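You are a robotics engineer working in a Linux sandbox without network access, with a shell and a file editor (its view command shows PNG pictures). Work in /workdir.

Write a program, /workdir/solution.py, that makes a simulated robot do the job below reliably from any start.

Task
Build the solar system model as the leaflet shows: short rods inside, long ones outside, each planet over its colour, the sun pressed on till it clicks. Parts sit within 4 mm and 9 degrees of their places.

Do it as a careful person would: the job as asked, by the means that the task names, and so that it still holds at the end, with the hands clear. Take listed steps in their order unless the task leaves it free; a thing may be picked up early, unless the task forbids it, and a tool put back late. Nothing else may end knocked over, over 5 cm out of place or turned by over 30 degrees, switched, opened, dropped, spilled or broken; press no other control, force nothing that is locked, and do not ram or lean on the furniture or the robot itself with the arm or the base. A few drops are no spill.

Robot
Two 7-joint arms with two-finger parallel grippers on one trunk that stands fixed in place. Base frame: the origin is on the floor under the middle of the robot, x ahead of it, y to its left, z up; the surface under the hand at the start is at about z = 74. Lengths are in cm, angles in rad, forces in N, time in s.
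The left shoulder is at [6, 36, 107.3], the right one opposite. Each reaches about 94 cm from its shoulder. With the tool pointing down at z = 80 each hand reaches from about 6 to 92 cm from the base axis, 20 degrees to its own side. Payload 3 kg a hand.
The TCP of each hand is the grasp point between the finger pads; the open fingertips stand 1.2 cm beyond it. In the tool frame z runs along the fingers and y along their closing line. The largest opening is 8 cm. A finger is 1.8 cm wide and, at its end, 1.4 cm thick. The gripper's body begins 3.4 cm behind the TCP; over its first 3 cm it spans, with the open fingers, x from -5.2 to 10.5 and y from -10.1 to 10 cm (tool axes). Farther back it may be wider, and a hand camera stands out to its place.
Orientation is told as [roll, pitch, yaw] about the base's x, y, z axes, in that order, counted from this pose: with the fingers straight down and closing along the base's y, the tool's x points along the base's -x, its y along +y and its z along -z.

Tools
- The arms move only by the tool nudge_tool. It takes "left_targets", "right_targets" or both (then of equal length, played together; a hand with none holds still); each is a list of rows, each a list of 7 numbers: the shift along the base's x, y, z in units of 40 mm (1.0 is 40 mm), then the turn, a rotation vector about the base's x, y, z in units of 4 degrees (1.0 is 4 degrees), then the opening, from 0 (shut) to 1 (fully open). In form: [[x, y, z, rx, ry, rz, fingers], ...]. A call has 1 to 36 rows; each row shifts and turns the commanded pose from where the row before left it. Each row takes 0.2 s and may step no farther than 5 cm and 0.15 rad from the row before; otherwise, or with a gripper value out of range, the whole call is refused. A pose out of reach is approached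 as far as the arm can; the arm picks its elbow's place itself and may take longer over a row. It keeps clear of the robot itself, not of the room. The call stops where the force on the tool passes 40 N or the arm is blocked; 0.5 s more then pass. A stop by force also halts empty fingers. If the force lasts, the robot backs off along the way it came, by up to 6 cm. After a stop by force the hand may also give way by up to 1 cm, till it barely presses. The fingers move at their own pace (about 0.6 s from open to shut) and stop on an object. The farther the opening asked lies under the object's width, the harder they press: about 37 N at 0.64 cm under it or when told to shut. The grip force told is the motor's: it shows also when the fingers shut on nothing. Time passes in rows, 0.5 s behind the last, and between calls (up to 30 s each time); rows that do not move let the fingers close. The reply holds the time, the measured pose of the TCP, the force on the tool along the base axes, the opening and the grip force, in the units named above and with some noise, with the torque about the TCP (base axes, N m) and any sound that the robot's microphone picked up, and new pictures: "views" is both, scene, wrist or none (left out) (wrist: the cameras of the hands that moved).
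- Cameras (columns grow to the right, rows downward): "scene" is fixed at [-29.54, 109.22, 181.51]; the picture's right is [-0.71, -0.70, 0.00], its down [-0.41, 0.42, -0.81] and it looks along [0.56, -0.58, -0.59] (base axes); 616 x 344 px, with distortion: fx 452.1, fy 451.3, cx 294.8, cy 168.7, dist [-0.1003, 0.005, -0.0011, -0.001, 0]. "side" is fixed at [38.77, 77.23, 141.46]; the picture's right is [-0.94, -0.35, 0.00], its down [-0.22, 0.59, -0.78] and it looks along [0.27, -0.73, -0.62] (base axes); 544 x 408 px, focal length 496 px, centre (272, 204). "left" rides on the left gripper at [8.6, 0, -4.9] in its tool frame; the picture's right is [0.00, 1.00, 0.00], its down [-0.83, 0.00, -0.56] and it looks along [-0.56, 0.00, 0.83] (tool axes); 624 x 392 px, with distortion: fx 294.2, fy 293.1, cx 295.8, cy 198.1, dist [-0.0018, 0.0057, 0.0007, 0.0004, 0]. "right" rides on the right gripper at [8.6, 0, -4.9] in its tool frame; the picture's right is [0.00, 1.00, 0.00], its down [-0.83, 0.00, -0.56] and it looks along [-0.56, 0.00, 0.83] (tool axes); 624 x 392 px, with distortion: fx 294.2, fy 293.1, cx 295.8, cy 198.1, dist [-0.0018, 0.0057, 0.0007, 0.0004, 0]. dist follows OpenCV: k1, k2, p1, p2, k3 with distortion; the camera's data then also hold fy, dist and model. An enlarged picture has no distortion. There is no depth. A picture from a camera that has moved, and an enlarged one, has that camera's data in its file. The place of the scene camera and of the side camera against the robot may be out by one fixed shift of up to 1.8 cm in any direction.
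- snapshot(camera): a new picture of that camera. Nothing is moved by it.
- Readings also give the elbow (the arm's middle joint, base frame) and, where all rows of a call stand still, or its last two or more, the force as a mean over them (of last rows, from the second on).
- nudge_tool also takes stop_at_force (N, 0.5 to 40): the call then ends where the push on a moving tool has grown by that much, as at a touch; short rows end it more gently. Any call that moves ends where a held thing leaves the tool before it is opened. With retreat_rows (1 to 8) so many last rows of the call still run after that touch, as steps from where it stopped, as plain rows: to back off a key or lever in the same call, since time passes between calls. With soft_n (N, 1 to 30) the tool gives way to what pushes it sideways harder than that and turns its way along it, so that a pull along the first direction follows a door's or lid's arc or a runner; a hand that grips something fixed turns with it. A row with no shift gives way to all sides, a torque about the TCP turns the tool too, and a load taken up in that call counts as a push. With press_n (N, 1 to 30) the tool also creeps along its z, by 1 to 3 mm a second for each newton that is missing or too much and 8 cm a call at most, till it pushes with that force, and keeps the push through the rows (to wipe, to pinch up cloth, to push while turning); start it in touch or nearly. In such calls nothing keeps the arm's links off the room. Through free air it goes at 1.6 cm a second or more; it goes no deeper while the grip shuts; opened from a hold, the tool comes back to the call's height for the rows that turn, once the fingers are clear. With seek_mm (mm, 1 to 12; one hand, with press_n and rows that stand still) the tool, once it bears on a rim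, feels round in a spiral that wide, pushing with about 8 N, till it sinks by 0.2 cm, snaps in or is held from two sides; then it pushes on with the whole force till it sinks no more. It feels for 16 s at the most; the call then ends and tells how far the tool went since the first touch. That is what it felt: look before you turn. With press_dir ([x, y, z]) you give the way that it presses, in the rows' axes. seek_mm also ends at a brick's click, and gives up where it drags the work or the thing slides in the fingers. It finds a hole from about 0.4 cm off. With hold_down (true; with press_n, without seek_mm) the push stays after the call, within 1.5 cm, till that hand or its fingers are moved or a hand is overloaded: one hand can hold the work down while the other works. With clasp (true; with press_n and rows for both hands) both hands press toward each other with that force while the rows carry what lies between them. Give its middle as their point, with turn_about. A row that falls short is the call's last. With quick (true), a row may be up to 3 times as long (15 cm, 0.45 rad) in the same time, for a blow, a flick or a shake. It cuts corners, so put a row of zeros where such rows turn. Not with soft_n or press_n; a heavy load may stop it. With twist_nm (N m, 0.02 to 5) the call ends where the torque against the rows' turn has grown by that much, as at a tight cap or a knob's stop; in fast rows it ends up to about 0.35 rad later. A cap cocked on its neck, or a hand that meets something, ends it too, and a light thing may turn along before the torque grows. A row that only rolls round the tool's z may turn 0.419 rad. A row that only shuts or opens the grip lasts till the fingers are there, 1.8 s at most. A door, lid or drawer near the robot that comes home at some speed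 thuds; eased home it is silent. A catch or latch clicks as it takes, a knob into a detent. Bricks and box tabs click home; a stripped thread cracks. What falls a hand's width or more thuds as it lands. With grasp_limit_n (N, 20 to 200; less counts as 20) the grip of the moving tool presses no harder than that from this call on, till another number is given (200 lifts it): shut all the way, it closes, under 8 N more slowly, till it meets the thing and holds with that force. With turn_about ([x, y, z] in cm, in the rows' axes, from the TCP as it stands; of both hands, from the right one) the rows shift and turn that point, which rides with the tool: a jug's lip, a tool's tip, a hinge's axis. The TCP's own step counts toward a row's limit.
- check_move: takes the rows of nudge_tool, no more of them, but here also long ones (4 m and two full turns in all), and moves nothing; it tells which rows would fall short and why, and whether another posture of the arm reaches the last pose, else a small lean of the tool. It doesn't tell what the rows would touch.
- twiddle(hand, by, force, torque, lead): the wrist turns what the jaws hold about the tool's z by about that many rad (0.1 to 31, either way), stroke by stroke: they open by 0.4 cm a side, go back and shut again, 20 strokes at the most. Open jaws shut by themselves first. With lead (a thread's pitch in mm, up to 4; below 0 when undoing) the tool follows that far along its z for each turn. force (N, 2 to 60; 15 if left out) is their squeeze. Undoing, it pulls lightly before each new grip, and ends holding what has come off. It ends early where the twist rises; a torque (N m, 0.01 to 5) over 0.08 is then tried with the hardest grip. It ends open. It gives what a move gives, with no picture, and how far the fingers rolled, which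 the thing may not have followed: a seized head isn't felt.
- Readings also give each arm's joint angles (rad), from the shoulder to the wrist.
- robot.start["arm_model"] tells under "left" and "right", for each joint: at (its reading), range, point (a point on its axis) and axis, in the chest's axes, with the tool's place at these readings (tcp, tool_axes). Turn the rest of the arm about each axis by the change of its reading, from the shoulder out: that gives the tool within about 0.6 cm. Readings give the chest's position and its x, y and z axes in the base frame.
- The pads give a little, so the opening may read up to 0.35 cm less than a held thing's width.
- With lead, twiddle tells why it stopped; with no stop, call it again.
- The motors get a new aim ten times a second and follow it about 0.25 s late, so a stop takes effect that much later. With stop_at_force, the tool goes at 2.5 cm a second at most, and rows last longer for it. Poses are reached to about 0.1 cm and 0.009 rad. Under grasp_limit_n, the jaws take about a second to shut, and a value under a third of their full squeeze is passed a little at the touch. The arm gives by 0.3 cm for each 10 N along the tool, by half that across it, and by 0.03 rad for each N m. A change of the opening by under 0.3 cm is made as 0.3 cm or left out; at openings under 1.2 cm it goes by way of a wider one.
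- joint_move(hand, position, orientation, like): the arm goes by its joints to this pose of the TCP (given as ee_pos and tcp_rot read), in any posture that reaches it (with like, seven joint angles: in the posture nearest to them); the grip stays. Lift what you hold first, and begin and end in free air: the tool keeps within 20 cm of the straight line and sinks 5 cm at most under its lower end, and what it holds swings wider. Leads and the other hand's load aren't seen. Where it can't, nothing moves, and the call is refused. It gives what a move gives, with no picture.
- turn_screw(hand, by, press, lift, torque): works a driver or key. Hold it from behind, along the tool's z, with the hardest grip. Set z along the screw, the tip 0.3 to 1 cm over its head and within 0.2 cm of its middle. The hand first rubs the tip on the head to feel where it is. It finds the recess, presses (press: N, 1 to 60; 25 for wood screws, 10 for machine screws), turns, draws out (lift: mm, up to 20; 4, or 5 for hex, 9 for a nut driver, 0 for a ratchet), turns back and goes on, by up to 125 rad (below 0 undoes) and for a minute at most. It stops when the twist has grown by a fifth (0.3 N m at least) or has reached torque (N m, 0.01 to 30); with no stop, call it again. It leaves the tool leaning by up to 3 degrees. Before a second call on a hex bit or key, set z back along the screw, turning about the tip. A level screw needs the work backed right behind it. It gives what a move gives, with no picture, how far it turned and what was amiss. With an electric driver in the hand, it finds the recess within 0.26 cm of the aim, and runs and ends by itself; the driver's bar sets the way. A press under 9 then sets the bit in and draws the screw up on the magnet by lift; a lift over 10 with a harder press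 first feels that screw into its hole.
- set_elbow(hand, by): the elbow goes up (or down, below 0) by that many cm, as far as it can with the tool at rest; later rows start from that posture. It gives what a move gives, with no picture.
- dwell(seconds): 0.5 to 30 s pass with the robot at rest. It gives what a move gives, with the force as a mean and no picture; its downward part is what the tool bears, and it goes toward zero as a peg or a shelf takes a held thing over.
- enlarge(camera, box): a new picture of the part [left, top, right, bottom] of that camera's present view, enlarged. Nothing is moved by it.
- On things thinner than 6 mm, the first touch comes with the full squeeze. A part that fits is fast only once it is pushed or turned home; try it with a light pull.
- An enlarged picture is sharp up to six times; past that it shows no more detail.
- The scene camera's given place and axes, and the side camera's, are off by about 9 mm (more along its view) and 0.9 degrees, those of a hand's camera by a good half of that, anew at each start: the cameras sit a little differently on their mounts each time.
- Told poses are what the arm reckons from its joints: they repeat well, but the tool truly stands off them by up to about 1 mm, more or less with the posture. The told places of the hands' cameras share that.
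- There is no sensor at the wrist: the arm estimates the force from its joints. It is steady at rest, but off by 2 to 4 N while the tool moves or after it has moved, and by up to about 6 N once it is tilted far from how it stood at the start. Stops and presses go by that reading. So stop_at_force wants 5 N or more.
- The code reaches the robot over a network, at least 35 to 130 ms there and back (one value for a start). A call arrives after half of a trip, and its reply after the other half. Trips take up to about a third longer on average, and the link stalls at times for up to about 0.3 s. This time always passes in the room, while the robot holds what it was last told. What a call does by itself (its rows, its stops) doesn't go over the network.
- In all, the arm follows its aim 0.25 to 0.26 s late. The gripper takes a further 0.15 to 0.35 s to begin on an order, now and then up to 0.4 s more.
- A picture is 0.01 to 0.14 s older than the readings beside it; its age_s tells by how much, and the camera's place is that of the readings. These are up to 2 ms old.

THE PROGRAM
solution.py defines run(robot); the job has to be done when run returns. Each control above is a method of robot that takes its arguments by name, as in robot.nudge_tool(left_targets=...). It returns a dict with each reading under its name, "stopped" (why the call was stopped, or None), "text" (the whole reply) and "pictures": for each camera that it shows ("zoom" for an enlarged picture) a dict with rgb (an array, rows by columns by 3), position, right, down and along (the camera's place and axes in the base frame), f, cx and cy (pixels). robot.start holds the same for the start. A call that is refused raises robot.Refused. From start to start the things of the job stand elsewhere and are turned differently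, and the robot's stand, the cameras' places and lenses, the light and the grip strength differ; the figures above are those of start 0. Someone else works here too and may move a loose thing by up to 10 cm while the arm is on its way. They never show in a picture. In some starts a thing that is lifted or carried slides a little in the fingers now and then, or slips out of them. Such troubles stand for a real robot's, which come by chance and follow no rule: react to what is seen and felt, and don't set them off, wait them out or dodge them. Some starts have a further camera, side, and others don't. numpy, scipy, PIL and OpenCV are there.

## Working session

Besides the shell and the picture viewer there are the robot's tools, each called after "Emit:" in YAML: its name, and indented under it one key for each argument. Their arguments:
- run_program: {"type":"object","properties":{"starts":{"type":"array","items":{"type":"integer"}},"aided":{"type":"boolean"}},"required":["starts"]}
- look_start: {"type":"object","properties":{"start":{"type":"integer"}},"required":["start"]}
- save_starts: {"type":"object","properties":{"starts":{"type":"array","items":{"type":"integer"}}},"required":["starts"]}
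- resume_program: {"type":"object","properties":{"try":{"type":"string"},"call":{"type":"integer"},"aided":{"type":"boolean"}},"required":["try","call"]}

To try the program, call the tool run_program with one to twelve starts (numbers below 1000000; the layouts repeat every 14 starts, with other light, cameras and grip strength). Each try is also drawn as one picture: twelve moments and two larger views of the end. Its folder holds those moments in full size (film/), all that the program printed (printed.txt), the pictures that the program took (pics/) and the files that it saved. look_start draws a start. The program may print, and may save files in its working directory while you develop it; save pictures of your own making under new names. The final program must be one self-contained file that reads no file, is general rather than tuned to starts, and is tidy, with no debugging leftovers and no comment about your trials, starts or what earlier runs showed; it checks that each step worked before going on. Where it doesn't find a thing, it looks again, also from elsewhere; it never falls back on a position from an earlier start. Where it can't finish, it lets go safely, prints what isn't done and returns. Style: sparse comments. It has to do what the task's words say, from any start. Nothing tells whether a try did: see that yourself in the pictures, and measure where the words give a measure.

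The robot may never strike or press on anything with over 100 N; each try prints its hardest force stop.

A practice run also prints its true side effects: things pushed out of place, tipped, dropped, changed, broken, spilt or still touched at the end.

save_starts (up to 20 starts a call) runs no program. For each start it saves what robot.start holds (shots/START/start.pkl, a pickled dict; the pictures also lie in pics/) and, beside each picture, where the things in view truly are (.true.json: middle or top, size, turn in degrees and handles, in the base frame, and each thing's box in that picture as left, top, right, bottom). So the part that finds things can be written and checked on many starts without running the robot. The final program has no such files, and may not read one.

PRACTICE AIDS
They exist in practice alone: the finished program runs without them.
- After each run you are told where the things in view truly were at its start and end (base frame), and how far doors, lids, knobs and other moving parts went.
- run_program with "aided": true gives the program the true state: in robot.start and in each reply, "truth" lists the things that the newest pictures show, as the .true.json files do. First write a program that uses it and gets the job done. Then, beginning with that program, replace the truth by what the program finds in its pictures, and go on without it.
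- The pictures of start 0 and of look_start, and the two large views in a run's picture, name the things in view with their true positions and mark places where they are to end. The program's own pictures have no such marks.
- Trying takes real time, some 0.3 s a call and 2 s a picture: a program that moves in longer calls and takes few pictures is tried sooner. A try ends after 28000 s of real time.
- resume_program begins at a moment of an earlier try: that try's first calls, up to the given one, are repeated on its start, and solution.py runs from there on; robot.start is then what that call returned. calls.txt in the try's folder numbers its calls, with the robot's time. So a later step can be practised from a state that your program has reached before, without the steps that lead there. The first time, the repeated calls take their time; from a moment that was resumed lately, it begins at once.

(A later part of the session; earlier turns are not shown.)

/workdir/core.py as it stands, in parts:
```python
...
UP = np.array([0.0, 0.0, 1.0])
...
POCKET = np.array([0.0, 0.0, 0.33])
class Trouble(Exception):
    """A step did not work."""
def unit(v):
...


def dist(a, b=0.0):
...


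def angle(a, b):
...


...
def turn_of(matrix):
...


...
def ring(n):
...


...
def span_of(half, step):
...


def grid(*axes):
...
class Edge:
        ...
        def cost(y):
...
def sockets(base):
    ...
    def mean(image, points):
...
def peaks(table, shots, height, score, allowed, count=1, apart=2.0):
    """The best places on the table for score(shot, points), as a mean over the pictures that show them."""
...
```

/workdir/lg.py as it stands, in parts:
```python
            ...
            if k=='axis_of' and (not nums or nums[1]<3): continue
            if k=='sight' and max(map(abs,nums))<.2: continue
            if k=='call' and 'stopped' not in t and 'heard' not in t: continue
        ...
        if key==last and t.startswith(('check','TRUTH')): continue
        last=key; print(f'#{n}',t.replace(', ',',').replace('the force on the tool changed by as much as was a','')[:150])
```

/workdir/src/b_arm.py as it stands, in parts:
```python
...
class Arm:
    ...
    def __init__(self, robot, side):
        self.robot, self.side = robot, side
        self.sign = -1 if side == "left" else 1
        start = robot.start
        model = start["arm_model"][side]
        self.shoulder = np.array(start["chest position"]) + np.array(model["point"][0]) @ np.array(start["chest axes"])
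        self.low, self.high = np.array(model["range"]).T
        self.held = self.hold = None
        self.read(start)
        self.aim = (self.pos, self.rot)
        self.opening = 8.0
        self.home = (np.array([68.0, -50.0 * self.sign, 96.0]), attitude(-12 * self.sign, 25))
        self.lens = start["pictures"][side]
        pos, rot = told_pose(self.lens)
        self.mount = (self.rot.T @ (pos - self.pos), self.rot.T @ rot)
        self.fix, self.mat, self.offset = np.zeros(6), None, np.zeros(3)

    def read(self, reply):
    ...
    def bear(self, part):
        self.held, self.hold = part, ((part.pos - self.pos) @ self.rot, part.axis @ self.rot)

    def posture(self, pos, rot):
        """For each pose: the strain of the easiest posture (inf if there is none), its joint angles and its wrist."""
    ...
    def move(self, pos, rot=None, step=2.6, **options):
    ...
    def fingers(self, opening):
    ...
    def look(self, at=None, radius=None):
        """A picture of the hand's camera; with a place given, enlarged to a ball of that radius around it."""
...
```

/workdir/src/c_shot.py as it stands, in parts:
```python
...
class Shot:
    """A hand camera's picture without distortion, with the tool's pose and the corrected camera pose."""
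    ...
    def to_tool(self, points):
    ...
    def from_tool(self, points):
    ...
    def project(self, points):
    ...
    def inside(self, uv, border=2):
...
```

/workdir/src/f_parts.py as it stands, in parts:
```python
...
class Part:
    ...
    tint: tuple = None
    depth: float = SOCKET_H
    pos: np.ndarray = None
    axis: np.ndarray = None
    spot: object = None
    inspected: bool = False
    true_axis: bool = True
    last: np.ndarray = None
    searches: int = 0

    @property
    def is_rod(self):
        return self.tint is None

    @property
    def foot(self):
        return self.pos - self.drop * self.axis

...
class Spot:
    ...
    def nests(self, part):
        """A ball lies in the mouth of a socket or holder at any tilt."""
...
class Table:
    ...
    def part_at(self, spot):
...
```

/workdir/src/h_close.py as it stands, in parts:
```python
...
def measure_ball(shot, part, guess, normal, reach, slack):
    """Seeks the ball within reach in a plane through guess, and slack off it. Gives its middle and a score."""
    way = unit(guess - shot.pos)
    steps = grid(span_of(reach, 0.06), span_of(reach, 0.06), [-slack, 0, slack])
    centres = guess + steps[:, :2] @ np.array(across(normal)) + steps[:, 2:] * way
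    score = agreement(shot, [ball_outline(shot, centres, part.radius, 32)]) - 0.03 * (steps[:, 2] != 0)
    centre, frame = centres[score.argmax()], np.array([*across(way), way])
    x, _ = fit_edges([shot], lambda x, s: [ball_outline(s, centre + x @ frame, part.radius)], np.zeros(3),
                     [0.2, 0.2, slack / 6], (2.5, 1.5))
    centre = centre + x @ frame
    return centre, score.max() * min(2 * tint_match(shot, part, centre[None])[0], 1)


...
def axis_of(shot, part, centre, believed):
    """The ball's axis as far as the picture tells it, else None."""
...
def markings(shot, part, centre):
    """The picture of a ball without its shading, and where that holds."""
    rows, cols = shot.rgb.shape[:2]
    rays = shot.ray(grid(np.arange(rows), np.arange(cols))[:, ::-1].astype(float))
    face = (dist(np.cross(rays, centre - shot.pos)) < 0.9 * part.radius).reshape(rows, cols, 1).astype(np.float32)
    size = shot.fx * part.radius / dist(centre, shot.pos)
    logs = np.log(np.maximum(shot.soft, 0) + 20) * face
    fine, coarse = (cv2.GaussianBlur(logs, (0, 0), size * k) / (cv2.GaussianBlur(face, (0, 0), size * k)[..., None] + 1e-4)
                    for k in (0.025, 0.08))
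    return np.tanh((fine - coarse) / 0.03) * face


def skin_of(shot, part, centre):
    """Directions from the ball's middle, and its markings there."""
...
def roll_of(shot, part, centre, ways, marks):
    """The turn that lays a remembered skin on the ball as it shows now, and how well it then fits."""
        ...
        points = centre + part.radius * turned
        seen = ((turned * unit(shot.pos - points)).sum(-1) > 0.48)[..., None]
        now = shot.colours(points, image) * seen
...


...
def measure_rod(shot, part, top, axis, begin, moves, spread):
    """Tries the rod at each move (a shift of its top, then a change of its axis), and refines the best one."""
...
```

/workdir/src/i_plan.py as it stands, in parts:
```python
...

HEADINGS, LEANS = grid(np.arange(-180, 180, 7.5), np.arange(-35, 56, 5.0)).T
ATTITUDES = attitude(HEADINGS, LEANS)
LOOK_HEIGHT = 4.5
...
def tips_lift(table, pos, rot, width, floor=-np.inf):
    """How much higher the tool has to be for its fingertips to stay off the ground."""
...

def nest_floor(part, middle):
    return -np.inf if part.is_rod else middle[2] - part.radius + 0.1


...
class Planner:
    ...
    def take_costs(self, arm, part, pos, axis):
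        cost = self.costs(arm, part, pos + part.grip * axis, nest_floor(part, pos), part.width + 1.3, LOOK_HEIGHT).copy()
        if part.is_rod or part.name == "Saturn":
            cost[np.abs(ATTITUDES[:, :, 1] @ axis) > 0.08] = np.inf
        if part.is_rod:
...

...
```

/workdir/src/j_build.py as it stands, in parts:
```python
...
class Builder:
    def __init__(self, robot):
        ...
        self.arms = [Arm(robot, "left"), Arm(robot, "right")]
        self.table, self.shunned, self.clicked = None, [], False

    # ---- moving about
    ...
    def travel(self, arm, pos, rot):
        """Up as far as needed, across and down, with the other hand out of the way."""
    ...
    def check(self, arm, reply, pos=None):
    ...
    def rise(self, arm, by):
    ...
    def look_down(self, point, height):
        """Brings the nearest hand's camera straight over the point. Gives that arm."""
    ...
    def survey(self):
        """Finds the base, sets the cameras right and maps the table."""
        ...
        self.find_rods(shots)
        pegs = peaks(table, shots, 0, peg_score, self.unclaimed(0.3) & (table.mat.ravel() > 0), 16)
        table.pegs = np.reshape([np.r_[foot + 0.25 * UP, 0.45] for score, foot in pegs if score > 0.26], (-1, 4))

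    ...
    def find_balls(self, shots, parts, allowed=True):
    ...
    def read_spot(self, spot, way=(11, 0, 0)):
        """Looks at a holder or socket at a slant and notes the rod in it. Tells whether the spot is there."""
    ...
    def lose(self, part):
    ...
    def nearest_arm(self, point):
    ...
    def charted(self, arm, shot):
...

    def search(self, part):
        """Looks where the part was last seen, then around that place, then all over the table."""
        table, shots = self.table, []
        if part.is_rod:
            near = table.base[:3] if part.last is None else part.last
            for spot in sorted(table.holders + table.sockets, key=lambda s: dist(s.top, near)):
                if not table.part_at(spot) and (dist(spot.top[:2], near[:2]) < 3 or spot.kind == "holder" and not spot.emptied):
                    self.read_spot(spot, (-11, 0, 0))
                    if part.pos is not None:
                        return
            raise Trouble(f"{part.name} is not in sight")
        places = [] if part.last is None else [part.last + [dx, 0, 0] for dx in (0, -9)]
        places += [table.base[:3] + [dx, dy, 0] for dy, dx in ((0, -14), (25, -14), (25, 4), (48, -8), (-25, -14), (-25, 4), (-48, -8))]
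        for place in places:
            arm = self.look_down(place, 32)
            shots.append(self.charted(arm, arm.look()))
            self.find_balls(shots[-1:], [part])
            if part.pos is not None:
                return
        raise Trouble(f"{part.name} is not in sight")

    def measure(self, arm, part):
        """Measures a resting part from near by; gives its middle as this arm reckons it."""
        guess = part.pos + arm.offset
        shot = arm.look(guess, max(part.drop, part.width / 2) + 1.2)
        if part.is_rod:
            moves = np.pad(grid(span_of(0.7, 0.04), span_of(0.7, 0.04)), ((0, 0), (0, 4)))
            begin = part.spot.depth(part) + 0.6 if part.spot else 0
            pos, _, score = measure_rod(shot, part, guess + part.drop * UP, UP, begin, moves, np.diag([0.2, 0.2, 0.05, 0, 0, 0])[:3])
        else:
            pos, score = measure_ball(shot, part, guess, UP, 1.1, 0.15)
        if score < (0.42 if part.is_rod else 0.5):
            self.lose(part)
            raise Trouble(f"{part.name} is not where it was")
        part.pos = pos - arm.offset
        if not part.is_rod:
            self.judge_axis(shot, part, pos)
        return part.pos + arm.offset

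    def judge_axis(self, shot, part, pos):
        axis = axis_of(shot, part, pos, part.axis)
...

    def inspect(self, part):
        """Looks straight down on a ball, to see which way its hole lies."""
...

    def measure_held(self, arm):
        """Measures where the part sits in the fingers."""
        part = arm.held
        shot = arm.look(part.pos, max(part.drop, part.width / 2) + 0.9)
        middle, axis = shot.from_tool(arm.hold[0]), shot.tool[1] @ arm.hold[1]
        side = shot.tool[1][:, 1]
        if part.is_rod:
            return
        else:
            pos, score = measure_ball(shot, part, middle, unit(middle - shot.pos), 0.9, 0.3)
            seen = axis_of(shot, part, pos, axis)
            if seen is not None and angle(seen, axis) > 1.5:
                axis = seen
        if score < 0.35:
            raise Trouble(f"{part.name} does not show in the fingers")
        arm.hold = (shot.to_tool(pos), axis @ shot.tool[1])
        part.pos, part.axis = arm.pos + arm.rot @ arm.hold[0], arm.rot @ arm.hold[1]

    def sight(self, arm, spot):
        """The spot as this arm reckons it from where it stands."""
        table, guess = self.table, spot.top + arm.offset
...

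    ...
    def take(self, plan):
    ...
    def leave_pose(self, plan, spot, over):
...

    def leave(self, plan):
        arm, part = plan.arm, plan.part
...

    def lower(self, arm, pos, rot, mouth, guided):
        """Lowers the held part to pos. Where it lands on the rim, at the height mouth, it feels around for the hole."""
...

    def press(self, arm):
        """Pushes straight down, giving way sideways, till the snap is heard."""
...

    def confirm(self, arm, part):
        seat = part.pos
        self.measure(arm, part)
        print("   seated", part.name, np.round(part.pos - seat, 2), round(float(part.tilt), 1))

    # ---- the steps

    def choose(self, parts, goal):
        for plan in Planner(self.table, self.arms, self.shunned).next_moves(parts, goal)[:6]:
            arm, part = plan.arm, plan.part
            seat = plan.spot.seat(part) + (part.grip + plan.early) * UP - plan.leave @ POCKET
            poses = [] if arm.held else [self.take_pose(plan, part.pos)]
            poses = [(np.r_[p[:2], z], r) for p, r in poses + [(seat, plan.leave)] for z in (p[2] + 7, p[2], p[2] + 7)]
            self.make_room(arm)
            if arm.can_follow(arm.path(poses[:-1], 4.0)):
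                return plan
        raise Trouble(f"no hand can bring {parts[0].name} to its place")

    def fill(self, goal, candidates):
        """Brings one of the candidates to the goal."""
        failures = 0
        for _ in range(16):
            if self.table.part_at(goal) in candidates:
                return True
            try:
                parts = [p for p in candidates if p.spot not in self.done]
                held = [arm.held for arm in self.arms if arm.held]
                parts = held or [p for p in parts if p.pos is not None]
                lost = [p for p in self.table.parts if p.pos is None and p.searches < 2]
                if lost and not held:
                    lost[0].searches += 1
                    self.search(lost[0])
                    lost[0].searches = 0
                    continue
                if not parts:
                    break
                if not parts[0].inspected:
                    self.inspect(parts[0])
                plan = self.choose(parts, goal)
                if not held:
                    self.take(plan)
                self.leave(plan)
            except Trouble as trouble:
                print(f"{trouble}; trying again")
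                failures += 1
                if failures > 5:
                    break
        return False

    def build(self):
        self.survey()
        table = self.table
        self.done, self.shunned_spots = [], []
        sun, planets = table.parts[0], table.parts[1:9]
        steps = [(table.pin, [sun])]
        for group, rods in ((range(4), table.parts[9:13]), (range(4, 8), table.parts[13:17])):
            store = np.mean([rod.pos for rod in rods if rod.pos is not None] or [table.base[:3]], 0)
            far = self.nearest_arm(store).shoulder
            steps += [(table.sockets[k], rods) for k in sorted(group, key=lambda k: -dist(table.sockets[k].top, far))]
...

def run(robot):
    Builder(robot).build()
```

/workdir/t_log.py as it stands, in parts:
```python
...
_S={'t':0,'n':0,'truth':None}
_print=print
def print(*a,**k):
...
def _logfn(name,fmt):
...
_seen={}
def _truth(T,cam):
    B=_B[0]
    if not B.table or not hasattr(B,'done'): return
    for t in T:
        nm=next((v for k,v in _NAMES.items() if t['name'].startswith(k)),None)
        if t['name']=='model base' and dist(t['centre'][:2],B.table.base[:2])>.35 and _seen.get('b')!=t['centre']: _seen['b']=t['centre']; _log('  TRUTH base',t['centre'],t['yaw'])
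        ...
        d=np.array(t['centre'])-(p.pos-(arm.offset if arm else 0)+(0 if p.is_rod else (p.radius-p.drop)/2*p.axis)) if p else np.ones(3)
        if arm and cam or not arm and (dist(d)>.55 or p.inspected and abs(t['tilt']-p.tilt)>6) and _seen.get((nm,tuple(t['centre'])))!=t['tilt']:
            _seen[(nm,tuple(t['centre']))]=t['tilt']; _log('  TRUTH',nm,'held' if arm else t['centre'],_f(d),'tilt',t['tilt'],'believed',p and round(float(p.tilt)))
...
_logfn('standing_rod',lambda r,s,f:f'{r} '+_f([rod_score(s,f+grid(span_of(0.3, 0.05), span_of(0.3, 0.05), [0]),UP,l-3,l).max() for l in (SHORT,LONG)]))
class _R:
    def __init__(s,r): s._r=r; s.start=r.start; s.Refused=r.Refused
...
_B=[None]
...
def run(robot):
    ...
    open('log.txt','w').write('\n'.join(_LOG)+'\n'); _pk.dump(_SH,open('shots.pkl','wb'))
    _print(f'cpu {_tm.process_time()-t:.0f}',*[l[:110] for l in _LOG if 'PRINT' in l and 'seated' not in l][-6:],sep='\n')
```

View /tmp/m.png

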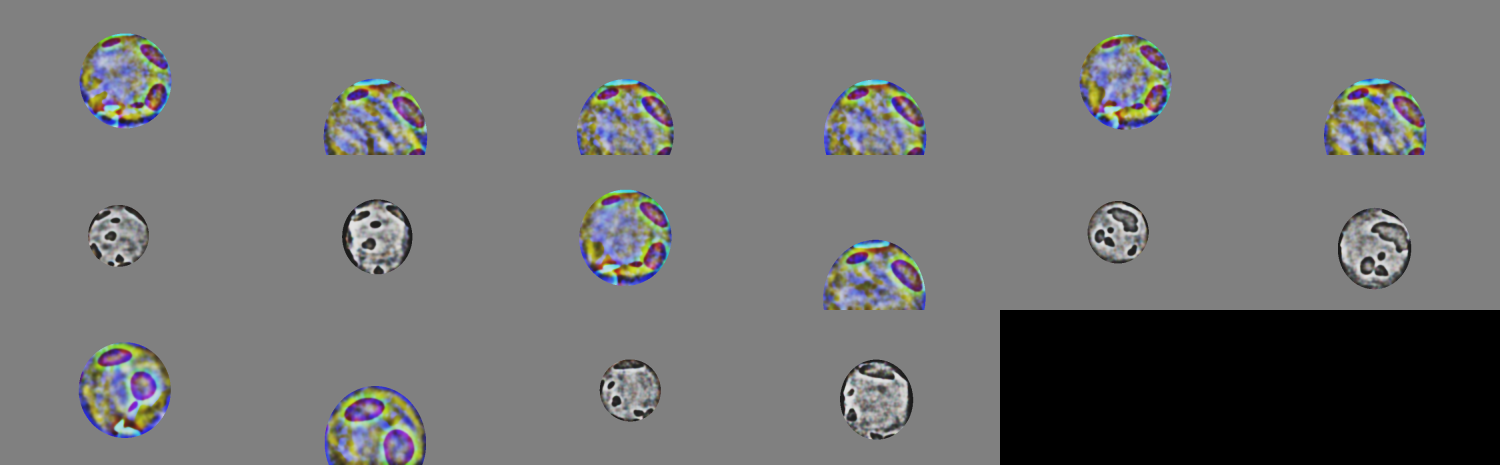

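```bash
cd /workdir && python3 - <<'E'
def edit(p):
    global s,path
    path=p; s=open(p).read()
def rep(a,b,new):
    global s
    i=s.index(a); j=s.index(b,i) if b else len(s); s=s[:i]+new+s[j:]
def sub(a,b):
    global s
    assert a in s,a
    s=s.replace(a,b)
def save(): open(path,'w').write(s)
edit('src/h_close.py')
sub("seen = ((turned * unit(shot.pos - points)).sum(-1) > 0.48)[..., None]","seen = (((turned * unit(shot.pos - points)).sum(-1) > 0.48) & shot.inside(shot.project(points)))[..., None]")
sub("np.tanh((fine - coarse) / 0.03)","np.tanh((fine - coarse) / 0.05)")
sub("span_of(reach, 0.06), [-slack, 0, slack])","span_of(reach, 0.06), span_of(slack, min(slack, 0.3)))")
sub("- 0.03 * (steps[:, 2] != 0)","- 0.1 * np.abs(steps[:, 2])")
sub("[0.2, 0.2, slack / 6]","[0.2, 0.2, min(slack / 6, 0.1)]")
save()
edit('src/i_plan.py')
sub("np.arange(-35, 56, 5.0)","np.arange(-50, 66, 5.0)")
sub('''def nest_floor(''','''def screened(eyes, target, radius, balls):
    """Whether something bulky stands between each eye and a ball of that radius at target."""
    balls = balls[balls[:, 3] > 0.6]
    way = (target - eyes)[..., None, :]
    share = np.maximum(((balls[:, :3] - eyes[..., None, :]) * way).sum(-1) / dist(way) ** 2, 0)
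    miss = dist(eyes[..., None, :] + share[..., None] * way, balls[:, :3])
    return ((miss < balls[:, 3] + share * radius) & (share < 1 - radius / dist(way))).any(-1)


def nest_floor(''')
sub('''        if part.is_rod or part.name == "Saturn":
            cost[np.abs''','''        eyes = pos + part.grip * axis + LOOK_HEIGHT * UP + ATTITUDES @ arm.mount[0]
        cost += 8 * screened(eyes, pos, 0.8 * part.radius, self.table.balls(part))
        if part.is_rod or part.name == "Saturn":
            cost[np.abs''')
save()
edit('src/f_parts.py')
sub("    searches: int = 0\n","    skin: tuple = None\n")
save()
edit('src/b_arm.py')
sub('''        self.held, self.hold = part, ((part.pos - self.pos) @ self.rot, part.axis @ self.rot)
''','''        self.held, self.hold = part, ((part.pos - self.pos) @ self.rot, part.axis @ self.rot)
        self.skin = part.skin and (part.skin[0] @ self.rot, part.skin[1])
''')
sub("self.held = self.hold = None","self.held = self.hold = self.skin = None")
save()
edit('src/j_build.py')
sub('''        self.table, self.shunned, self.clicked = None, [], False
''','''        self.table, self.shunned, self.done, self.clicked = None, [], [], False
''')
sub('''        pegs = peaks(table, shots, 0, peg_score''','''        for part in table.parts[:9]:
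            if part.pos is None:
                self.search(part)
        pegs = peaks(table, shots, 0, peg_score''')
rep('    def search(self','    def judge_axis','''    def search(self, part):
        """Looks where the part was last seen, then around that place, then all over the table."""
        table = self.table
        if part.is_rod:
            near = table.base[:3] if part.last is None else part.last
            for spot in sorted(table.holders + table.sockets, key=lambda s: dist(s.top, near)):
                if not table.part_at(spot) and (dist(spot.top[:2], near[:2]) < 3 or spot.kind == "holder" and not spot.emptied):
                    self.read_spot(spot, (-11, 0, 0))
                    if part.pos is not None:
                        return
            return
        places = [] if part.last is None else [part.last + [dx, 0, 0] for dx in (0, -9)]
        places += [table.base[:3] + [dx, dy, 0] for dy, dx in ((0, -14), (25, -14), (25, 4), (48, -8), (-25, -14), (-25, 4), (-48, -8))]
        for place in places:
            arm = self.look_down(place, 32)
            self.find_balls([self.charted(arm, arm.look())], [part])
            if part.pos is not None:
                return

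    def measure(self, arm, part, slack=0.15):
        """Measures a resting part from near by; gives its middle as this arm reckons it."""
        guess = part.pos + arm.offset
        shot = arm.look(guess, max(part.drop, part.width / 2) + 1.2)
        if part.is_rod:
            moves = np.pad(grid(span_of(0.7, 0.04), span_of(0.7, 0.04)), ((0, 0), (0, 4)))
            begin = part.spot.depth(part) + 0.6 if part.spot else 0
            pos, _, score = measure_rod(shot, part, guess + part.drop * UP, UP, begin, moves, np.diag([0.2, 0.2, 0.05, 0, 0, 0])[:3])
        else:
            pos, score = measure_ball(shot, part, guess, unit(guess - shot.pos) if slack > 0.2 else UP, 1.1, slack)
        if score < (0.35 if part.is_rod else 0.45):
            self.lose(part)
            raise Trouble(f"{part.name} is not where it was")
        part.pos = pos - arm.offset
        if not part.is_rod:
            self.judge_axis(shot, part, pos)
            part.skin = skin_of(shot, part, pos)
        return part.pos + arm.offset

''')
rep('    def measure_held','    def sight','''    def measure_held(self, arm):
        """Measures where the part sits in the fingers, and how it has rolled there."""
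        part = arm.held
        shot = arm.look(part.pos, max(part.drop, part.width / 2) + 0.9)
        middle, axis = shot.from_tool(arm.hold[0]), arm.rot @ arm.hold[1]
        if part.is_rod:
            return
        pos, score = measure_ball(shot, part, middle, unit(middle - shot.pos), 0.9, 0.3)
        if score < 0.3:
            raise Trouble(f"{part.name} does not show in the fingers")
        roll, fit = roll_of(shot, part, pos, arm.skin[0] @ arm.rot.T, arm.skin[1])
        if fit > 0.35 and angle(roll @ axis, axis) > 3:
            axis, arm.skin = roll @ axis, (arm.skin[0] @ (roll @ arm.rot).T @ arm.rot, arm.skin[1])
        seen = axis_of(shot, part, pos, axis)
        if seen is not None and angle(seen, axis) > 2:
            axis = seen
        arm.hold = (shot.to_tool(pos), axis @ arm.rot)
        part.pos, part.axis = pos, axis

''')
rep('    def leave(self, plan)','    def lower(','''    def hover(self, plan, spot):
        """The lowest pose over the spot in which the camera sees what the hand holds."""
        arm, part, balls = plan.arm, plan.part, self.table.balls(plan.part)
        for over in spot.depth(part) + np.arange(1.8, 10):
            pos, rot = self.leave_pose(plan, spot, over)
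            if not screened(pos + rot @ arm.mount[0], pos + rot @ POCKET, part.radius + 0.4, balls):
                break
        return pos, rot

    def leave(self, plan):
        arm, part = plan.arm, plan.part
        spot, depth = replace(plan.spot, top=plan.spot.top + arm.offset), plan.spot.depth(part)
        self.travel(arm, *self.hover(plan, spot))
        for _ in range(3):
            self.measure_held(arm)
            if angle(plan.leave @ arm.hold[1], UP) > (20 if spot.kind == "flat" else 10) and not spot.nests(part):
                raise Trouble(f"{part.name} has turned in the fingers")
            spot = self.sight(arm, plan.spot)
            pos, rot = self.hover(plan, spot)
            if dist(pos[:2], arm.pos[:2]) < 0.4 and dist(turn_of(rot @ arm.rot.T)) < 0.06:
                break
            self.check(arm, arm.move(pos, rot, 1.2), pos)
        pos, rot = self.leave_pose(plan, spot, plan.early)
        pos = pos + UP * tips_lift(self.table, pos - arm.offset, rot, part.width + 0.6, nest_floor(part, plan.spot.seat(part)))
        self.lower(arm, pos, rot, self.leave_pose(plan, spot, depth)[0][2], depth > 0)
        if spot.kind == "pin":
            self.press(arm)
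        arm.held = None
        arm.fingers(part.width + 0.6)
        part.pos, part.spot = spot.seat(part) - arm.offset, plan.spot
        part.true_axis = not spot.nests(part)
        part.inspected = spot.kind != "flat"
        if part.true_axis:
            part.axis = UP
        self.rise(arm, LOOK_HEIGHT)
        if spot.kind != "flat":
            self.confirm(arm, part)

''')
rep('    def confirm(','    # ---- the steps','''    def confirm(self, arm, part):
        """Checks that the part rests in its seat; looks from elsewhere where the view is not free."""
        seat, spot, balls = part.pos, part.spot, self.table.balls(part)
        eye = Shot(arm, arm.lens, True)
        target = seat + part.grip * UP
        if screened(eye.pos, target, part.radius + 0.2, balls) or angle(target - eye.pos, eye.rot[:, 2]) > 28:
            eyes = np.r_[seat[:2], self.table.level + 26] + 7 * ring(12)
            arm = self.look_down(eyes[(eyes[:, 0] + 20 * screened(eyes, target, part.radius + 0.4, balls)).argmin()], 26)
        self.measure(arm, part, 0.9)
        off = part.pos - seat
        print("   seated", part.name, np.round(off, 2), round(float(part.tilt), 1))
        if dist(off[:2]) > 0.45 or abs(off[2]) > 0.45:
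            part.spot, part.true_axis = None, part.is_rod
            raise Trouble(f"{part.name} is not seated")
        if part.is_rod and spot.kind == "socket":
            self.table.rods[spot.index].top[:2] = spot.top[:2] + off[:2]
        part.pos = spot.seat(part)

''')
rep('    def fill(','def run(','''    def fill(self, goal, candidates):
        """Brings one of the candidates to the goal."""
        failures = 0
        for _ in range(24):
            if self.table.part_at(goal) in candidates:
                return True
            try:
                parts = [arm.held for arm in self.arms if arm.held]
                if not parts:
                    for part in self.table.parts:
                        if part.pos is None:
                            self.search(part)
                    parts = [p for p in candidates if p.spot not in self.done and p.pos is not None]
                    if not parts:
                        raise Trouble(f"{candidates[0].name} is not in sight")
                    if not parts[0].inspected:
                        self.inspect(parts[0])
                    if self.table.part_at(goal) in candidates:
                        continue
                plan = self.choose(parts, goal)
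                if not plan.arm.held:
                    self.take(plan)
                self.leave(plan)
            except Trouble as trouble:
                print(f"{trouble}; trying again")
                failures += 1
                if failures > 5:
                    break
        return False

    def build(self):
        self.survey()
        table = self.table
        sun, planets = table.parts[0], table.parts[1:9]
        steps = [(table.pin, [sun])]
        for group, rods in ((range(4), table.parts[9:13]), (range(4, 8), table.parts[13:17])):
            store = np.mean([rod.pos for rod in rods if rod.pos is not None] or [table.base[:3]], 0)
            far = self.nearest_arm(store).shoulder
            steps += [(table.sockets[k], rods) for k in sorted(group, key=lambda k: -dist(table.sockets[k].top, far))]
            steps += [(table.rods[k], [planets[k]]) for k in group]
        for goal, candidates in steps:
            if not self.fill(goal, candidates):
                break
            self.done.append(goal)
        for arm in self.arms:
            self.travel(arm, *arm.home)


''')
save()
edit('t_log.py')
sub("class _R:","_logfn('roll_of',lambda r,*a:f'{dist(turn_of(r[0]))*57.3:.1f} {r[1]:.2f}')\nclass _R:")
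sub("or not hasattr(B,'done')","or not len(B.table.pegs)")
sub("nm=next((v","if t['tilt'] is None: continue\n        nm=next((v")
sub("if arm and cam or","if arm and cam and _seen.get('h')!=_S['n']-1 and not _seen.update(h=_S['n']) or")
sub("_print(f'cpu {_tm.process_time()-t:.0f}',*[l[:110] for l in _LOG if 'PRINT' in l and 'seated' not in l][-6:],sep='\\n')","_print(f'cpu {_tm.process_time()-t:.0f} done {len(_B[0].done)}')")
save()
edit('lg.py')
sub("            if k=='sight'","            if k=='roll_of' and nums[0]<5 and nums[1]>.35: continue\n            if k=='sight'")
sub(".replace('the force on the tool changed by as much as was a','')[:150]",".replace('the force on the tool changed by as much as was a','').split(' in row')[0][:150]")
save()
E
python3 mk.py t_log.py && python3 -c "import core"
```

```text
(no output)
```

Emit:
run_program:
  starts: [0,7,5]
  aided: true

```text
start 0: the program ran to its end; ended at 623 s after 408 calls; force stops 1, the hardest at 40 N; side effects: none; picture: runs/022_start0/film.png
truly, at the start (base frame, cm): model base middle [78.5, 6.0, 79.2], turned -90.0 degrees; short rod middle [68.5, 44.5, 77.3], turned -90.0 degrees; grey planet middle [85.5, 25.4, 75.6], turned -20.0 degrees; short rod middle [68.5, 38.7, 77.3], turned -90.0 degrees; yellow planet middle [72.8, 25.4, 75.9], turned 97.0 degrees; short rod middle [68.5, 32.9, 77.3], turned -90.0 degrees; blue and green planet middle [76.6, 42.5, 76.1], turned 91.0 degrees; short rod middle [68.5, 27.1, 77.3], turned -90.0 degrees; red planet middle [56.2, 35.1, 75.1], turned 43.0 degrees; long rod middle [68.5, -14.5, 79.1], turned -90.0 degrees; striped brown planet middle [59.3, -26.7, 76.5], turned -116.0 degrees; long rod middle [68.5,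 -20.3, 79.1], turned -90.0 degrees; ringed planet middle [84.3, -33.5, 76.5], turned 36.0 degrees; long rod middle [68.5, -26.1, 79.1], turned -90.0 degrees; teal planet middle [85.5, -15.0, 76.4], turned -90.0 degrees; long rod middle [68.5, -31.9, 79.1], turned -90.0 degrees
truly, at the end (base frame, cm): model base middle [78.5, 6.0, 79.2], turned -90.0 degrees; short rod middle [77.8, 13.6, 79.1], turned -87.0 degrees; grey planet middle [73.3, 6.1, 81.6], turned -8.0 degrees; short rod middle [73.3, 6.1, 79.1], turned -100.0 degrees; yellow planet middle [83.2, 1.8, 81.6], turned 104.0 degrees; short rod middle [73.1, -1.0, 79.1], turned -129.0 degrees; blue and green planet middle [77.8, 13.6, 81.6], turned 144.0 degrees; short rod middle [83.2, 1.7, 79.1], turned -52.0 degrees; red planet middle [73.1, -1.0, 81.6], turned -17.0 degrees; long rod middle [84.8, 18.2, 80.9], turned -65.0 degrees; striped brown planet middle [59.3, -26.7, 76.5], turned -116.0 degrees; long rod middle [88.4, 7.8, 80.9], turned -73.0 degrees; ringed planet middle [84.3, -33.5, 76.5], turned 36.0 degrees; long rod middle [81.7, -6.0, 80.9], turned -48.0 degrees; teal planet middle [85.5, -15.0, 76.4], turned -90.0 degrees; long rod middle [69.0, 12.1, 80.9], turned -89.0 degrees
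cpu 64 done 13

start 7: the program ran to its end; ended at 923 s after 525 calls; force stops 0; side effects: none; picture: runs/022_start7/film.png
truly, at the start (base frame, cm): model base middle [78.5, 1.0, 79.2], turned -90.0 degrees; short rod middle [68.5, 39.5, 77.3], turned -90.0 degrees; grey planet middle [76.2, 34.5, 75.6], turned 51.0 degrees; short rod middle [68.5, 33.7, 77.3], turned -90.0 degrees; yellow planet middle [72.6, 19.2, 75.9], turned 70.0 degrees; short rod middle [68.5, 27.9, 77.3], turned -90.0 degrees; blue and green planet middle [81.9, 32.3, 76.1], turned -111.0 degrees; short rod middle [68.5, 22.1, 77.3], turned -90.0 degrees; red planet middle [58.3, 34.9, 75.1], turned 152.0 degrees; long rod middle [68.5, -19.5, 79.1], turned -90.0 degrees; striped brown planet middle [73.6, -19.2, 77.1], turned -157.0 degrees; long rod middle [68.5, -25.3, 79.1], turned -90.0 degrees; ringed planet middle [62.9, -39.3, 76.5], turned 150.0 degrees; long rod middle [68.5, -31.1, 79.1], turned -90.0 degrees; teal planet middle [85.5, -20.0, 76.4], turned -90.0 degrees; long rod middle [68.5, -36.9, 79.1], turned -90.0 degrees
truly, at the end (base frame, cm): model base middle [78.5, 1.0, 79.2], turned -90.0 degrees; short rod middle [73.3, 1.1, 79.1], turned -101.0 degrees; grey planet middle [73.3, 1.0, 81.6], turned 36.0 degrees; short rod middle [77.9, 8.6, 79.1], turned -89.0 degrees; yellow planet middle [83.2, -3.2, 81.6], turned 154.0 degrees; short rod middle [73.2, -6.0, 79.1], turned -142.0 degrees; blue and green planet middle [77.9, 8.6, 81.6], turned -142.0 degrees; short rod middle [83.2, -3.3, 79.1], turned -38.0 degrees; red planet middle [73.2, -5.9, 81.6], turned -92.0 degrees; long rod middle [84.8, 13.2, 80.9], turned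 -47.0 degrees; striped brown planet middle [88.5, 2.9, 85.9], turned -172.0 degrees; long rod middle [88.5, 2.8, 80.9], turned -68.0 degrees; ringed planet middle [69.0, 7.2, 85.3], turned 126.0 degrees; long rod middle [81.8, -11.0, 80.9], turned -48.0 degrees; teal planet middle [81.8, -11.0, 85.2], turned -68.0 degrees; long rod middle [69.0, 7.1, 80.9], turned -113.0 degrees
cpu 89 done 17

start 5: the program ran to its end; ended at 450 s after 330 calls; force stops 0; side effects: solar sun is still touched; picture: runs/022_start5/film.png
truly, at the start (base frame, cm): model base middle [78.5, 1.0, 79.2], turned -90.0 degrees; short rod middle [68.5, 39.5, 77.3], turned -90.0 degrees; grey planet middle [57.9, 30.7, 75.0], turned 91.0 degrees; short rod middle [68.5, 33.7, 77.3], turned -90.0 degrees; yellow planet middle [56.7, 23.4, 75.3], turned -143.0 degrees; short rod middle [68.5, 27.9, 77.3], turned -90.0 degrees; blue and green planet middle [63.5, 20.4, 76.1], turned 101.0 degrees; short rod middle [68.5, 22.1, 77.3], turned -90.0 degrees; red planet middle [74.6, 36.4, 75.7], turned 11.0 degrees; long rod middle [68.5, -19.5, 79.1], turned -90.0 degrees; striped brown planet middle [55.0, -27.8, 76.5], turned -108.0 degrees; long rod middle [68.5, -25.3, 79.1], turned -90.0 degrees; ringed planet middle [83.8, -46.6, 75.9], turned -14.0 degrees; long rod middle [68.5, -31.1, 79.1], turned -90.0 degrees; teal planet middle [85.5, -20.0, 76.4], turned -90.0 degrees; long rod middle [68.5, -36.9, 79.1], turned -90.0 degrees
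truly, at the end (base frame, cm): model base middle [78.6, 1.1, 79.2], turned -90.0 degrees; short rod middle [68.5, 39.5, 77.3], turned -90.0 degrees; grey planet middle [57.9, 30.7, 75.0], turned 91.0 degrees; short rod middle [68.5, 33.7, 77.3], turned -90.0 degrees; yellow planet middle [56.7, 23.4, 75.3], turned -143.0 degrees; short rod middle [68.5, 27.9, 77.3], turned -90.0 degrees; blue and green planet middle [63.5, 20.4, 76.1], turned 101.0 degrees; short rod middle [68.5, 22.1, 77.3], turned -90.0 degrees; red planet middle [74.6, 36.4, 75.7], turned 11.0 degrees; long rod middle [68.5, -19.5, 79.1], turned -90.0 degrees; striped brown planet middle [55.0, -27.8, 76.5], turned -108.0 degrees; long rod middle [68.5, -25.3, 79.1], turned -90.0 degrees; ringed planet middle [83.8, -46.6, 75.9], turned -14.0 degrees; long rod middle [68.5, -31.1, 79.1], turned -90.0 degrees; teal planet middle [85.5, -20.0, 76.4], turned -90.0 degrees; long rod middle [68.5, -36.9, 79.1], turned -90.0 degrees
cpu 22 done 0
```

```bash
cd /workdir; python3 lg.py 022 | head -120
```

```text
== 022_start0
#50 SURVEY [78.51,6.17,76.31,0.0] ['[0.09,-0.02,-0.03]','[-0.09,0.02,0.03]'] 8 []
#77 call right [78.33,6.16,84.85] [-0.3,-1.1,20.3] 5.58 heard: snap
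#116 TRUTH a short rod [73.2,-1.0,82.5] [-10.04,-2.86,3.44] tilt 0 believed 0
#177 TRUTH Mercury [85.5,25.3,75.9] [0.13,-0.25,0.44] tilt 14 believed 0
#181 TRUTH Mercury held [0.18,-0.16,0.51] tilt 14 believed 0
#181 roll_of 14.1 0.55
#181 PRINT Mercury has turned in the fingers; trying again
#182 PLAN Mercury [73.27,6.23,84.53] tilt 14 left flat None [67.51,3.17,76.31] -0/20 15/20 early 0.00 cost 17.8
#185 TRUTH Mercury held [0.25,0.03,0.34] tilt 12 believed 12
#189 TRUTH Mercury [67.7,3.3,77.3] [0.1,0.21,-0.22] tilt 0 believed 12
#204 TRUTH Mercury held [0.09,-0.07,0.24] tilt 4 believed 0
#231 TRUTH Venus held [-0.13,-0.0,0.25] tilt 1 believed 0
#235 TRUTH Venus [83.2,1.8,81.6] [-0.1,0.04,-0.95] tilt 0 believed 0
#271 call left [56.24,35.26,75.42] [0.1,-1.4,-0.6] 3.81 stops so far: 1,the hardest at 40 N | stopped
#273 PRINT the left hand fell short: stopped
#316 measure_rod [-0.21,-0.06,-0.01] tilt 0.0 0.51
#324 TRUTH a long rod [88.4,7.9,84.2] [3.6,-10.44,3.39] tilt 0 believed 0
#374 measure_ball Jupiter [0.01,-0.03,-0.02] 0.13
#374 PRINT Jupiter is not where it was; trying again
#375 TRUTH Jupiter [59.3,-26.7,76.5] [1.0,1.0,1.0] tilt 0 believed None
#380 measure_ball Jupiter [0.62,-0.16,-0.02] 0.24
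#380 PRINT Jupiter is not where it was; trying again
#390 check left hand would fall short: row 22 (row 22: the arm would meet the other arm; short by 1.6 cm and 0.0 rad; another posture of the arm reaches th
#392 check left hand would fall short: row 28,29 (row 28: the arm would meet the other arm; short by 1.5 cm and 0.0 rad; another posture of the arm reaches
#392 PRINT the left hand has no way to [ 59. -27.  81.]; trying again
#394 check left hand would fall short: row 22 (row 22: the arm would meet the other arm; short by 1.6 cm and 0.0 rad; another posture of the arm reaches th
#396 check left hand would fall short: row 28,29 (row 28: the arm would meet the other arm; short by 1.5 cm and 0.0 rad; another posture of the arm reaches
#396 PRINT the left hand has no way to [ 59. -27.  81.]; trying again
#398 check left hand would fall short: row 22 (row 22: the arm would meet the other arm; short by 1.6 cm and 0.0 rad; another posture of the arm reaches th
#400 check left hand would fall short: row 28,29 (row 28: the arm would meet the other arm; short by 1.5 cm and 0.0 rad; another posture of the arm reaches
#400 PRINT the left hand has no way to [ 59. -27.  81.]; trying again
#402 check left hand would fall short: row 22 (row 22: the arm would meet the other arm; short by 1.6 cm and 0.0 rad; another posture of the arm reaches th
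#404 check left hand would fall short: row 28,29 (row 28: the arm would meet the other arm; short by 1.5 cm and 0.0 rad; another posture of the arm reaches
#404 PRINT the left hand has no way to [ 59. -27.  81.]; trying again
== 022_start5
#50 SURVEY [78.55,1.02,76.29,0.0] ['[-0.0,0.02,-0.04]','[0.0,-0.02,0.04]'] 8 []
#65 call right [81.91,-30.36,88.04] [-0.1,0.6,-0.5] 2.94 stopped
#65 PRINT the sun slipped from the fingers; trying again
#85 call right [78.42,0.99,86.76] [-0.2,0.5,-0.2] 5.52 stopped
#90 call right [78.6,1.07,86.76] [-0.2,0.3,-0.3] 5.52 stopped
#94 call right [78.41,1.19,86.74] [-0.5,1.0,-0.3] 5.52 stopped
#99 call right [78.31,0.94,86.76] [-0.1,0.3,0.2] 5.52 stopped
#102 call right [78.37,0.88,86.76] [-1.0,1.0,0.3] 5.52 stopped
#107 call right [78.71,1.01,86.76] [-1.0,1.3,1.0] 5.52 stopped
#112 call right [78.62,1.35,86.76] [-0.8,1.8,0.8] 5.52 stopped
#115 call right [78.28,1.21,86.76] [-1.1,0.7,-0.3] 5.52 stopped
#118 call right [78.15,0.98,86.77] [-0.4,0.6,0.0] 5.52 stopped
#122 call right [78.33,0.77,86.76] [-0.1,1.1,-0.3] 5.52 stopped
#125 call right [78.57,0.71,86.75] [-0.2,0.6,0.3] 5.52 stopped
#127 PRINT the sun does not go down; trying again
#131 roll_of 0.9 0.35
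#134 call right [78.46,1.02,86.74] [-1.2,1.7,1.0] 5.52 stopped
#138 call right [78.61,1.02,86.76] [-1.3,1.0,0.6] 5.52 stopped
#143 call right [78.44,1.14,86.75] [-0.7,0.9,-0.2] 5.52 stopped
#146 call right [78.26,1.0,86.76] [-1.0,1.5,-0.1] 5.52 stopped
#149 call right [78.47,0.87,86.75] [-0.7,1.2,0.3] 5.52 stopped
#152 call right [78.74,1.0,86.76] [-0.4,1.2,-0.2] 5.52 stopped
#156 call right [78.63,1.23,86.71] [-0.7,1.3,-1.1] 5.52 stopped
#159 call right [78.3,1.3,86.75] [-1.0,1.7,-0.2] 5.52 stopped
#164 call right [78.2,0.98,86.75] [-0.2,1.7,-0.1] 5.52 stopped
#169 call right [78.39,0.84,86.75] [-0.5,1.5,-1.1] 5.52 stopped
#172 call right [78.57,0.77,86.77] [-0.6,0.8,-1.0] 5.52 stopped
#174 PRINT the sun does not go down; trying again
#181 call right [78.47,1.07,86.78] [-0.2,0.4,-1.3] 5.52 stopped
#184 call right [78.64,1.07,86.78] [-0.9,0.6,-1.1] 5.52 stopped
#189 call right [78.54,1.21,86.77] [-1.1,1.8,-0.3] 5.52 stopped
#194 call right [78.45,1.03,86.8] [-1.3,0.8,0.2] 5.52 stopped
#197 call right [78.5,0.97,86.79] [0.3,1.0,-0.2] 5.52 stopped
#202 call right [78.81,1.1,86.77] [-0.2,1.5,-0.2] 5.52 stopped
#207 call right [78.66,1.26,86.76] [0.5,0.4,0.0] 5.52 stopped
#211 call right [78.38,1.29,86.78] [-0.2,0.6,-0.3] 5.52 stopped
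#214 call right [78.21,1.08,86.8] [0.8,0.3,-1.0] 5.52 stopped
#217 call right [78.37,0.83,86.81] [0.5,0.2,-1.4] 5.52 stopped
#222 call right [78.68,0.84,86.76] [-0.6,0.9,-0.7] 5.52 stopped
#224 PRINT the sun does not go down; trying again
#228 roll_of 5.4 0.38
#238 call right [78.5,1.04,86.75] [0.1,0.8,0.3] 5.52 stopped
#243 call right [78.63,1.11,86.74] [-0.4,0.4,0.9] 5.52 stopped
#248 call right [78.47,1.19,86.73] [-0.3,1.1,-0.2] 5.52 stopped
#251 call right [78.34,1.0,86.72] [-0.7,1.0,-0.1] 5.52 stopped
#254 call right [78.52,0.94,86.75] [-0.8,0.1,-0.8] 5.52 stopped
#259 call right [78.82,1.04,86.74] [-0.5,0.4,-0.5] 5.52 stopped
#262 call right [78.6,1.26,86.75] [-1.0,0.4,-0.1] 5.52 stopped
#265 call right [78.38,1.28,86.75] [-1.3,0.6,-0.3] 5.52 stopped
#270 call right [78.21,1.04,86.75] [-0.4,0.5,-0.3] 5.52 stopped
#274 call right [78.37,0.83,86.75] [0.8,0.4,-0.6] 5.52 stopped
#277 call right [78.62,0.75,86.75] [0.4,1.1,-0.3] 5.52 stopped
#279 PRINT the sun does not go down; trying again
#283 roll_of 3.2 0.35
#286 call right [78.63,1.06,86.78] [0.8,0.4,-0.3] 5.52 stopped
#290 call right [78.77,1.09,86.73] [0.8,1.3,-0.7] 5.52 stopped
#294 call right [78.61,1.2,86.76] [0.1,0.7,-0.5] 5.52 stopped
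#297 call right [78.39,1.05,86.78] [0.4,0.2,0.5] 5.52 stopped
#302 call right [78.63,0.91,86.77] [0.0,0.2,0.1] 5.52 stopped
#305 call right [78.86,1.05,86.77] [0.3,-0.1,-0.2] 5.52 stopped
#309 call right [78.7,1.32,86.74] [0.2,0.5,-0.8] 5.52 stopped
#312 call right [78.42,1.26,86.76] [0.4,0.3,-0.9] 5.52 stopped
#315 call right [78.29,1.02,86.79] [-0.5,0.9,-0.5] 5.52 stopped
#320 call right [78.49,0.73,86.78] [-0.4,1.7,-0.5] 5.52 stopped
#324 call right [78.76,0.8,86.79] [0.1,1.0,-0.3] 5.52 stopped
#326 PRINT the sun does not go down; trying again
== 022_start7
#58 SURVEY [78.53,1.09,76.36,0.0] ['[0.05,-0.02,0.04]','[-0.05,0.02,-0.04]'] 9 []
#90 call right [78.33,1.06,84.81] [0.1,-0.6,21.2] 5.5 heard: snap
#130 TRUTH a short rod [73.1,-6.0,82.4] [-10.15,-2.78,3.29] tilt 1 believed 0
#154 call left [77.99,8.72,82.86] [0.5,1.3,0.9] 0.7 stopped
#157 call left [78.09,8.73,82.97] [1.3,0.9,1.9] 0.7 stopped
#160 call left [77.97,8.78,82.88] [0.7,-0.5,1.4] 0.7 stopped
#181 TRUTH a short rod [73.3,1.1,82.4] [0.12,7.0,3.29] tilt 0 believed 0
#236 TRUTH Venus [83.2,-3.2,81.6] [0.05,-0.09,-1.06] tilt 0 believed 0
#268 axis_of 180.0 vs 180.0
#269 PLAN Mars [58.21,34.87,75.21] tilt 180 left holder None [68.65,39.53,76.56] -158/-25 -105/60 early 0.00 cost 59.6
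#279 roll_of 5.1 0.24
#286 measure_ball Mars [-0.23,-0.0,-0.41] 0.80
#286 PRINT    seated Mars [-0.23 -0.   -0.41] 94.9
#287 PLAN Mars [68.65,39.53,77.68] tilt 95 left flat None [67.53,-1.91,76.36] -105/-30 15/60 early 0.00 cost 21.9
#290 measure_ball Mars [-0.36,-0.68,0.01] 0.59
#290 PRINT Mars lies otherwise than it did; trying again
#291 TRUTH Mars [68.5,39.5,77.5] [0.24,0.74,-0.18] tilt 96 believed 95Exception ignored on flushing sys.stdout:
BrokenPipeError: [Errno 32] Broken pipe
```

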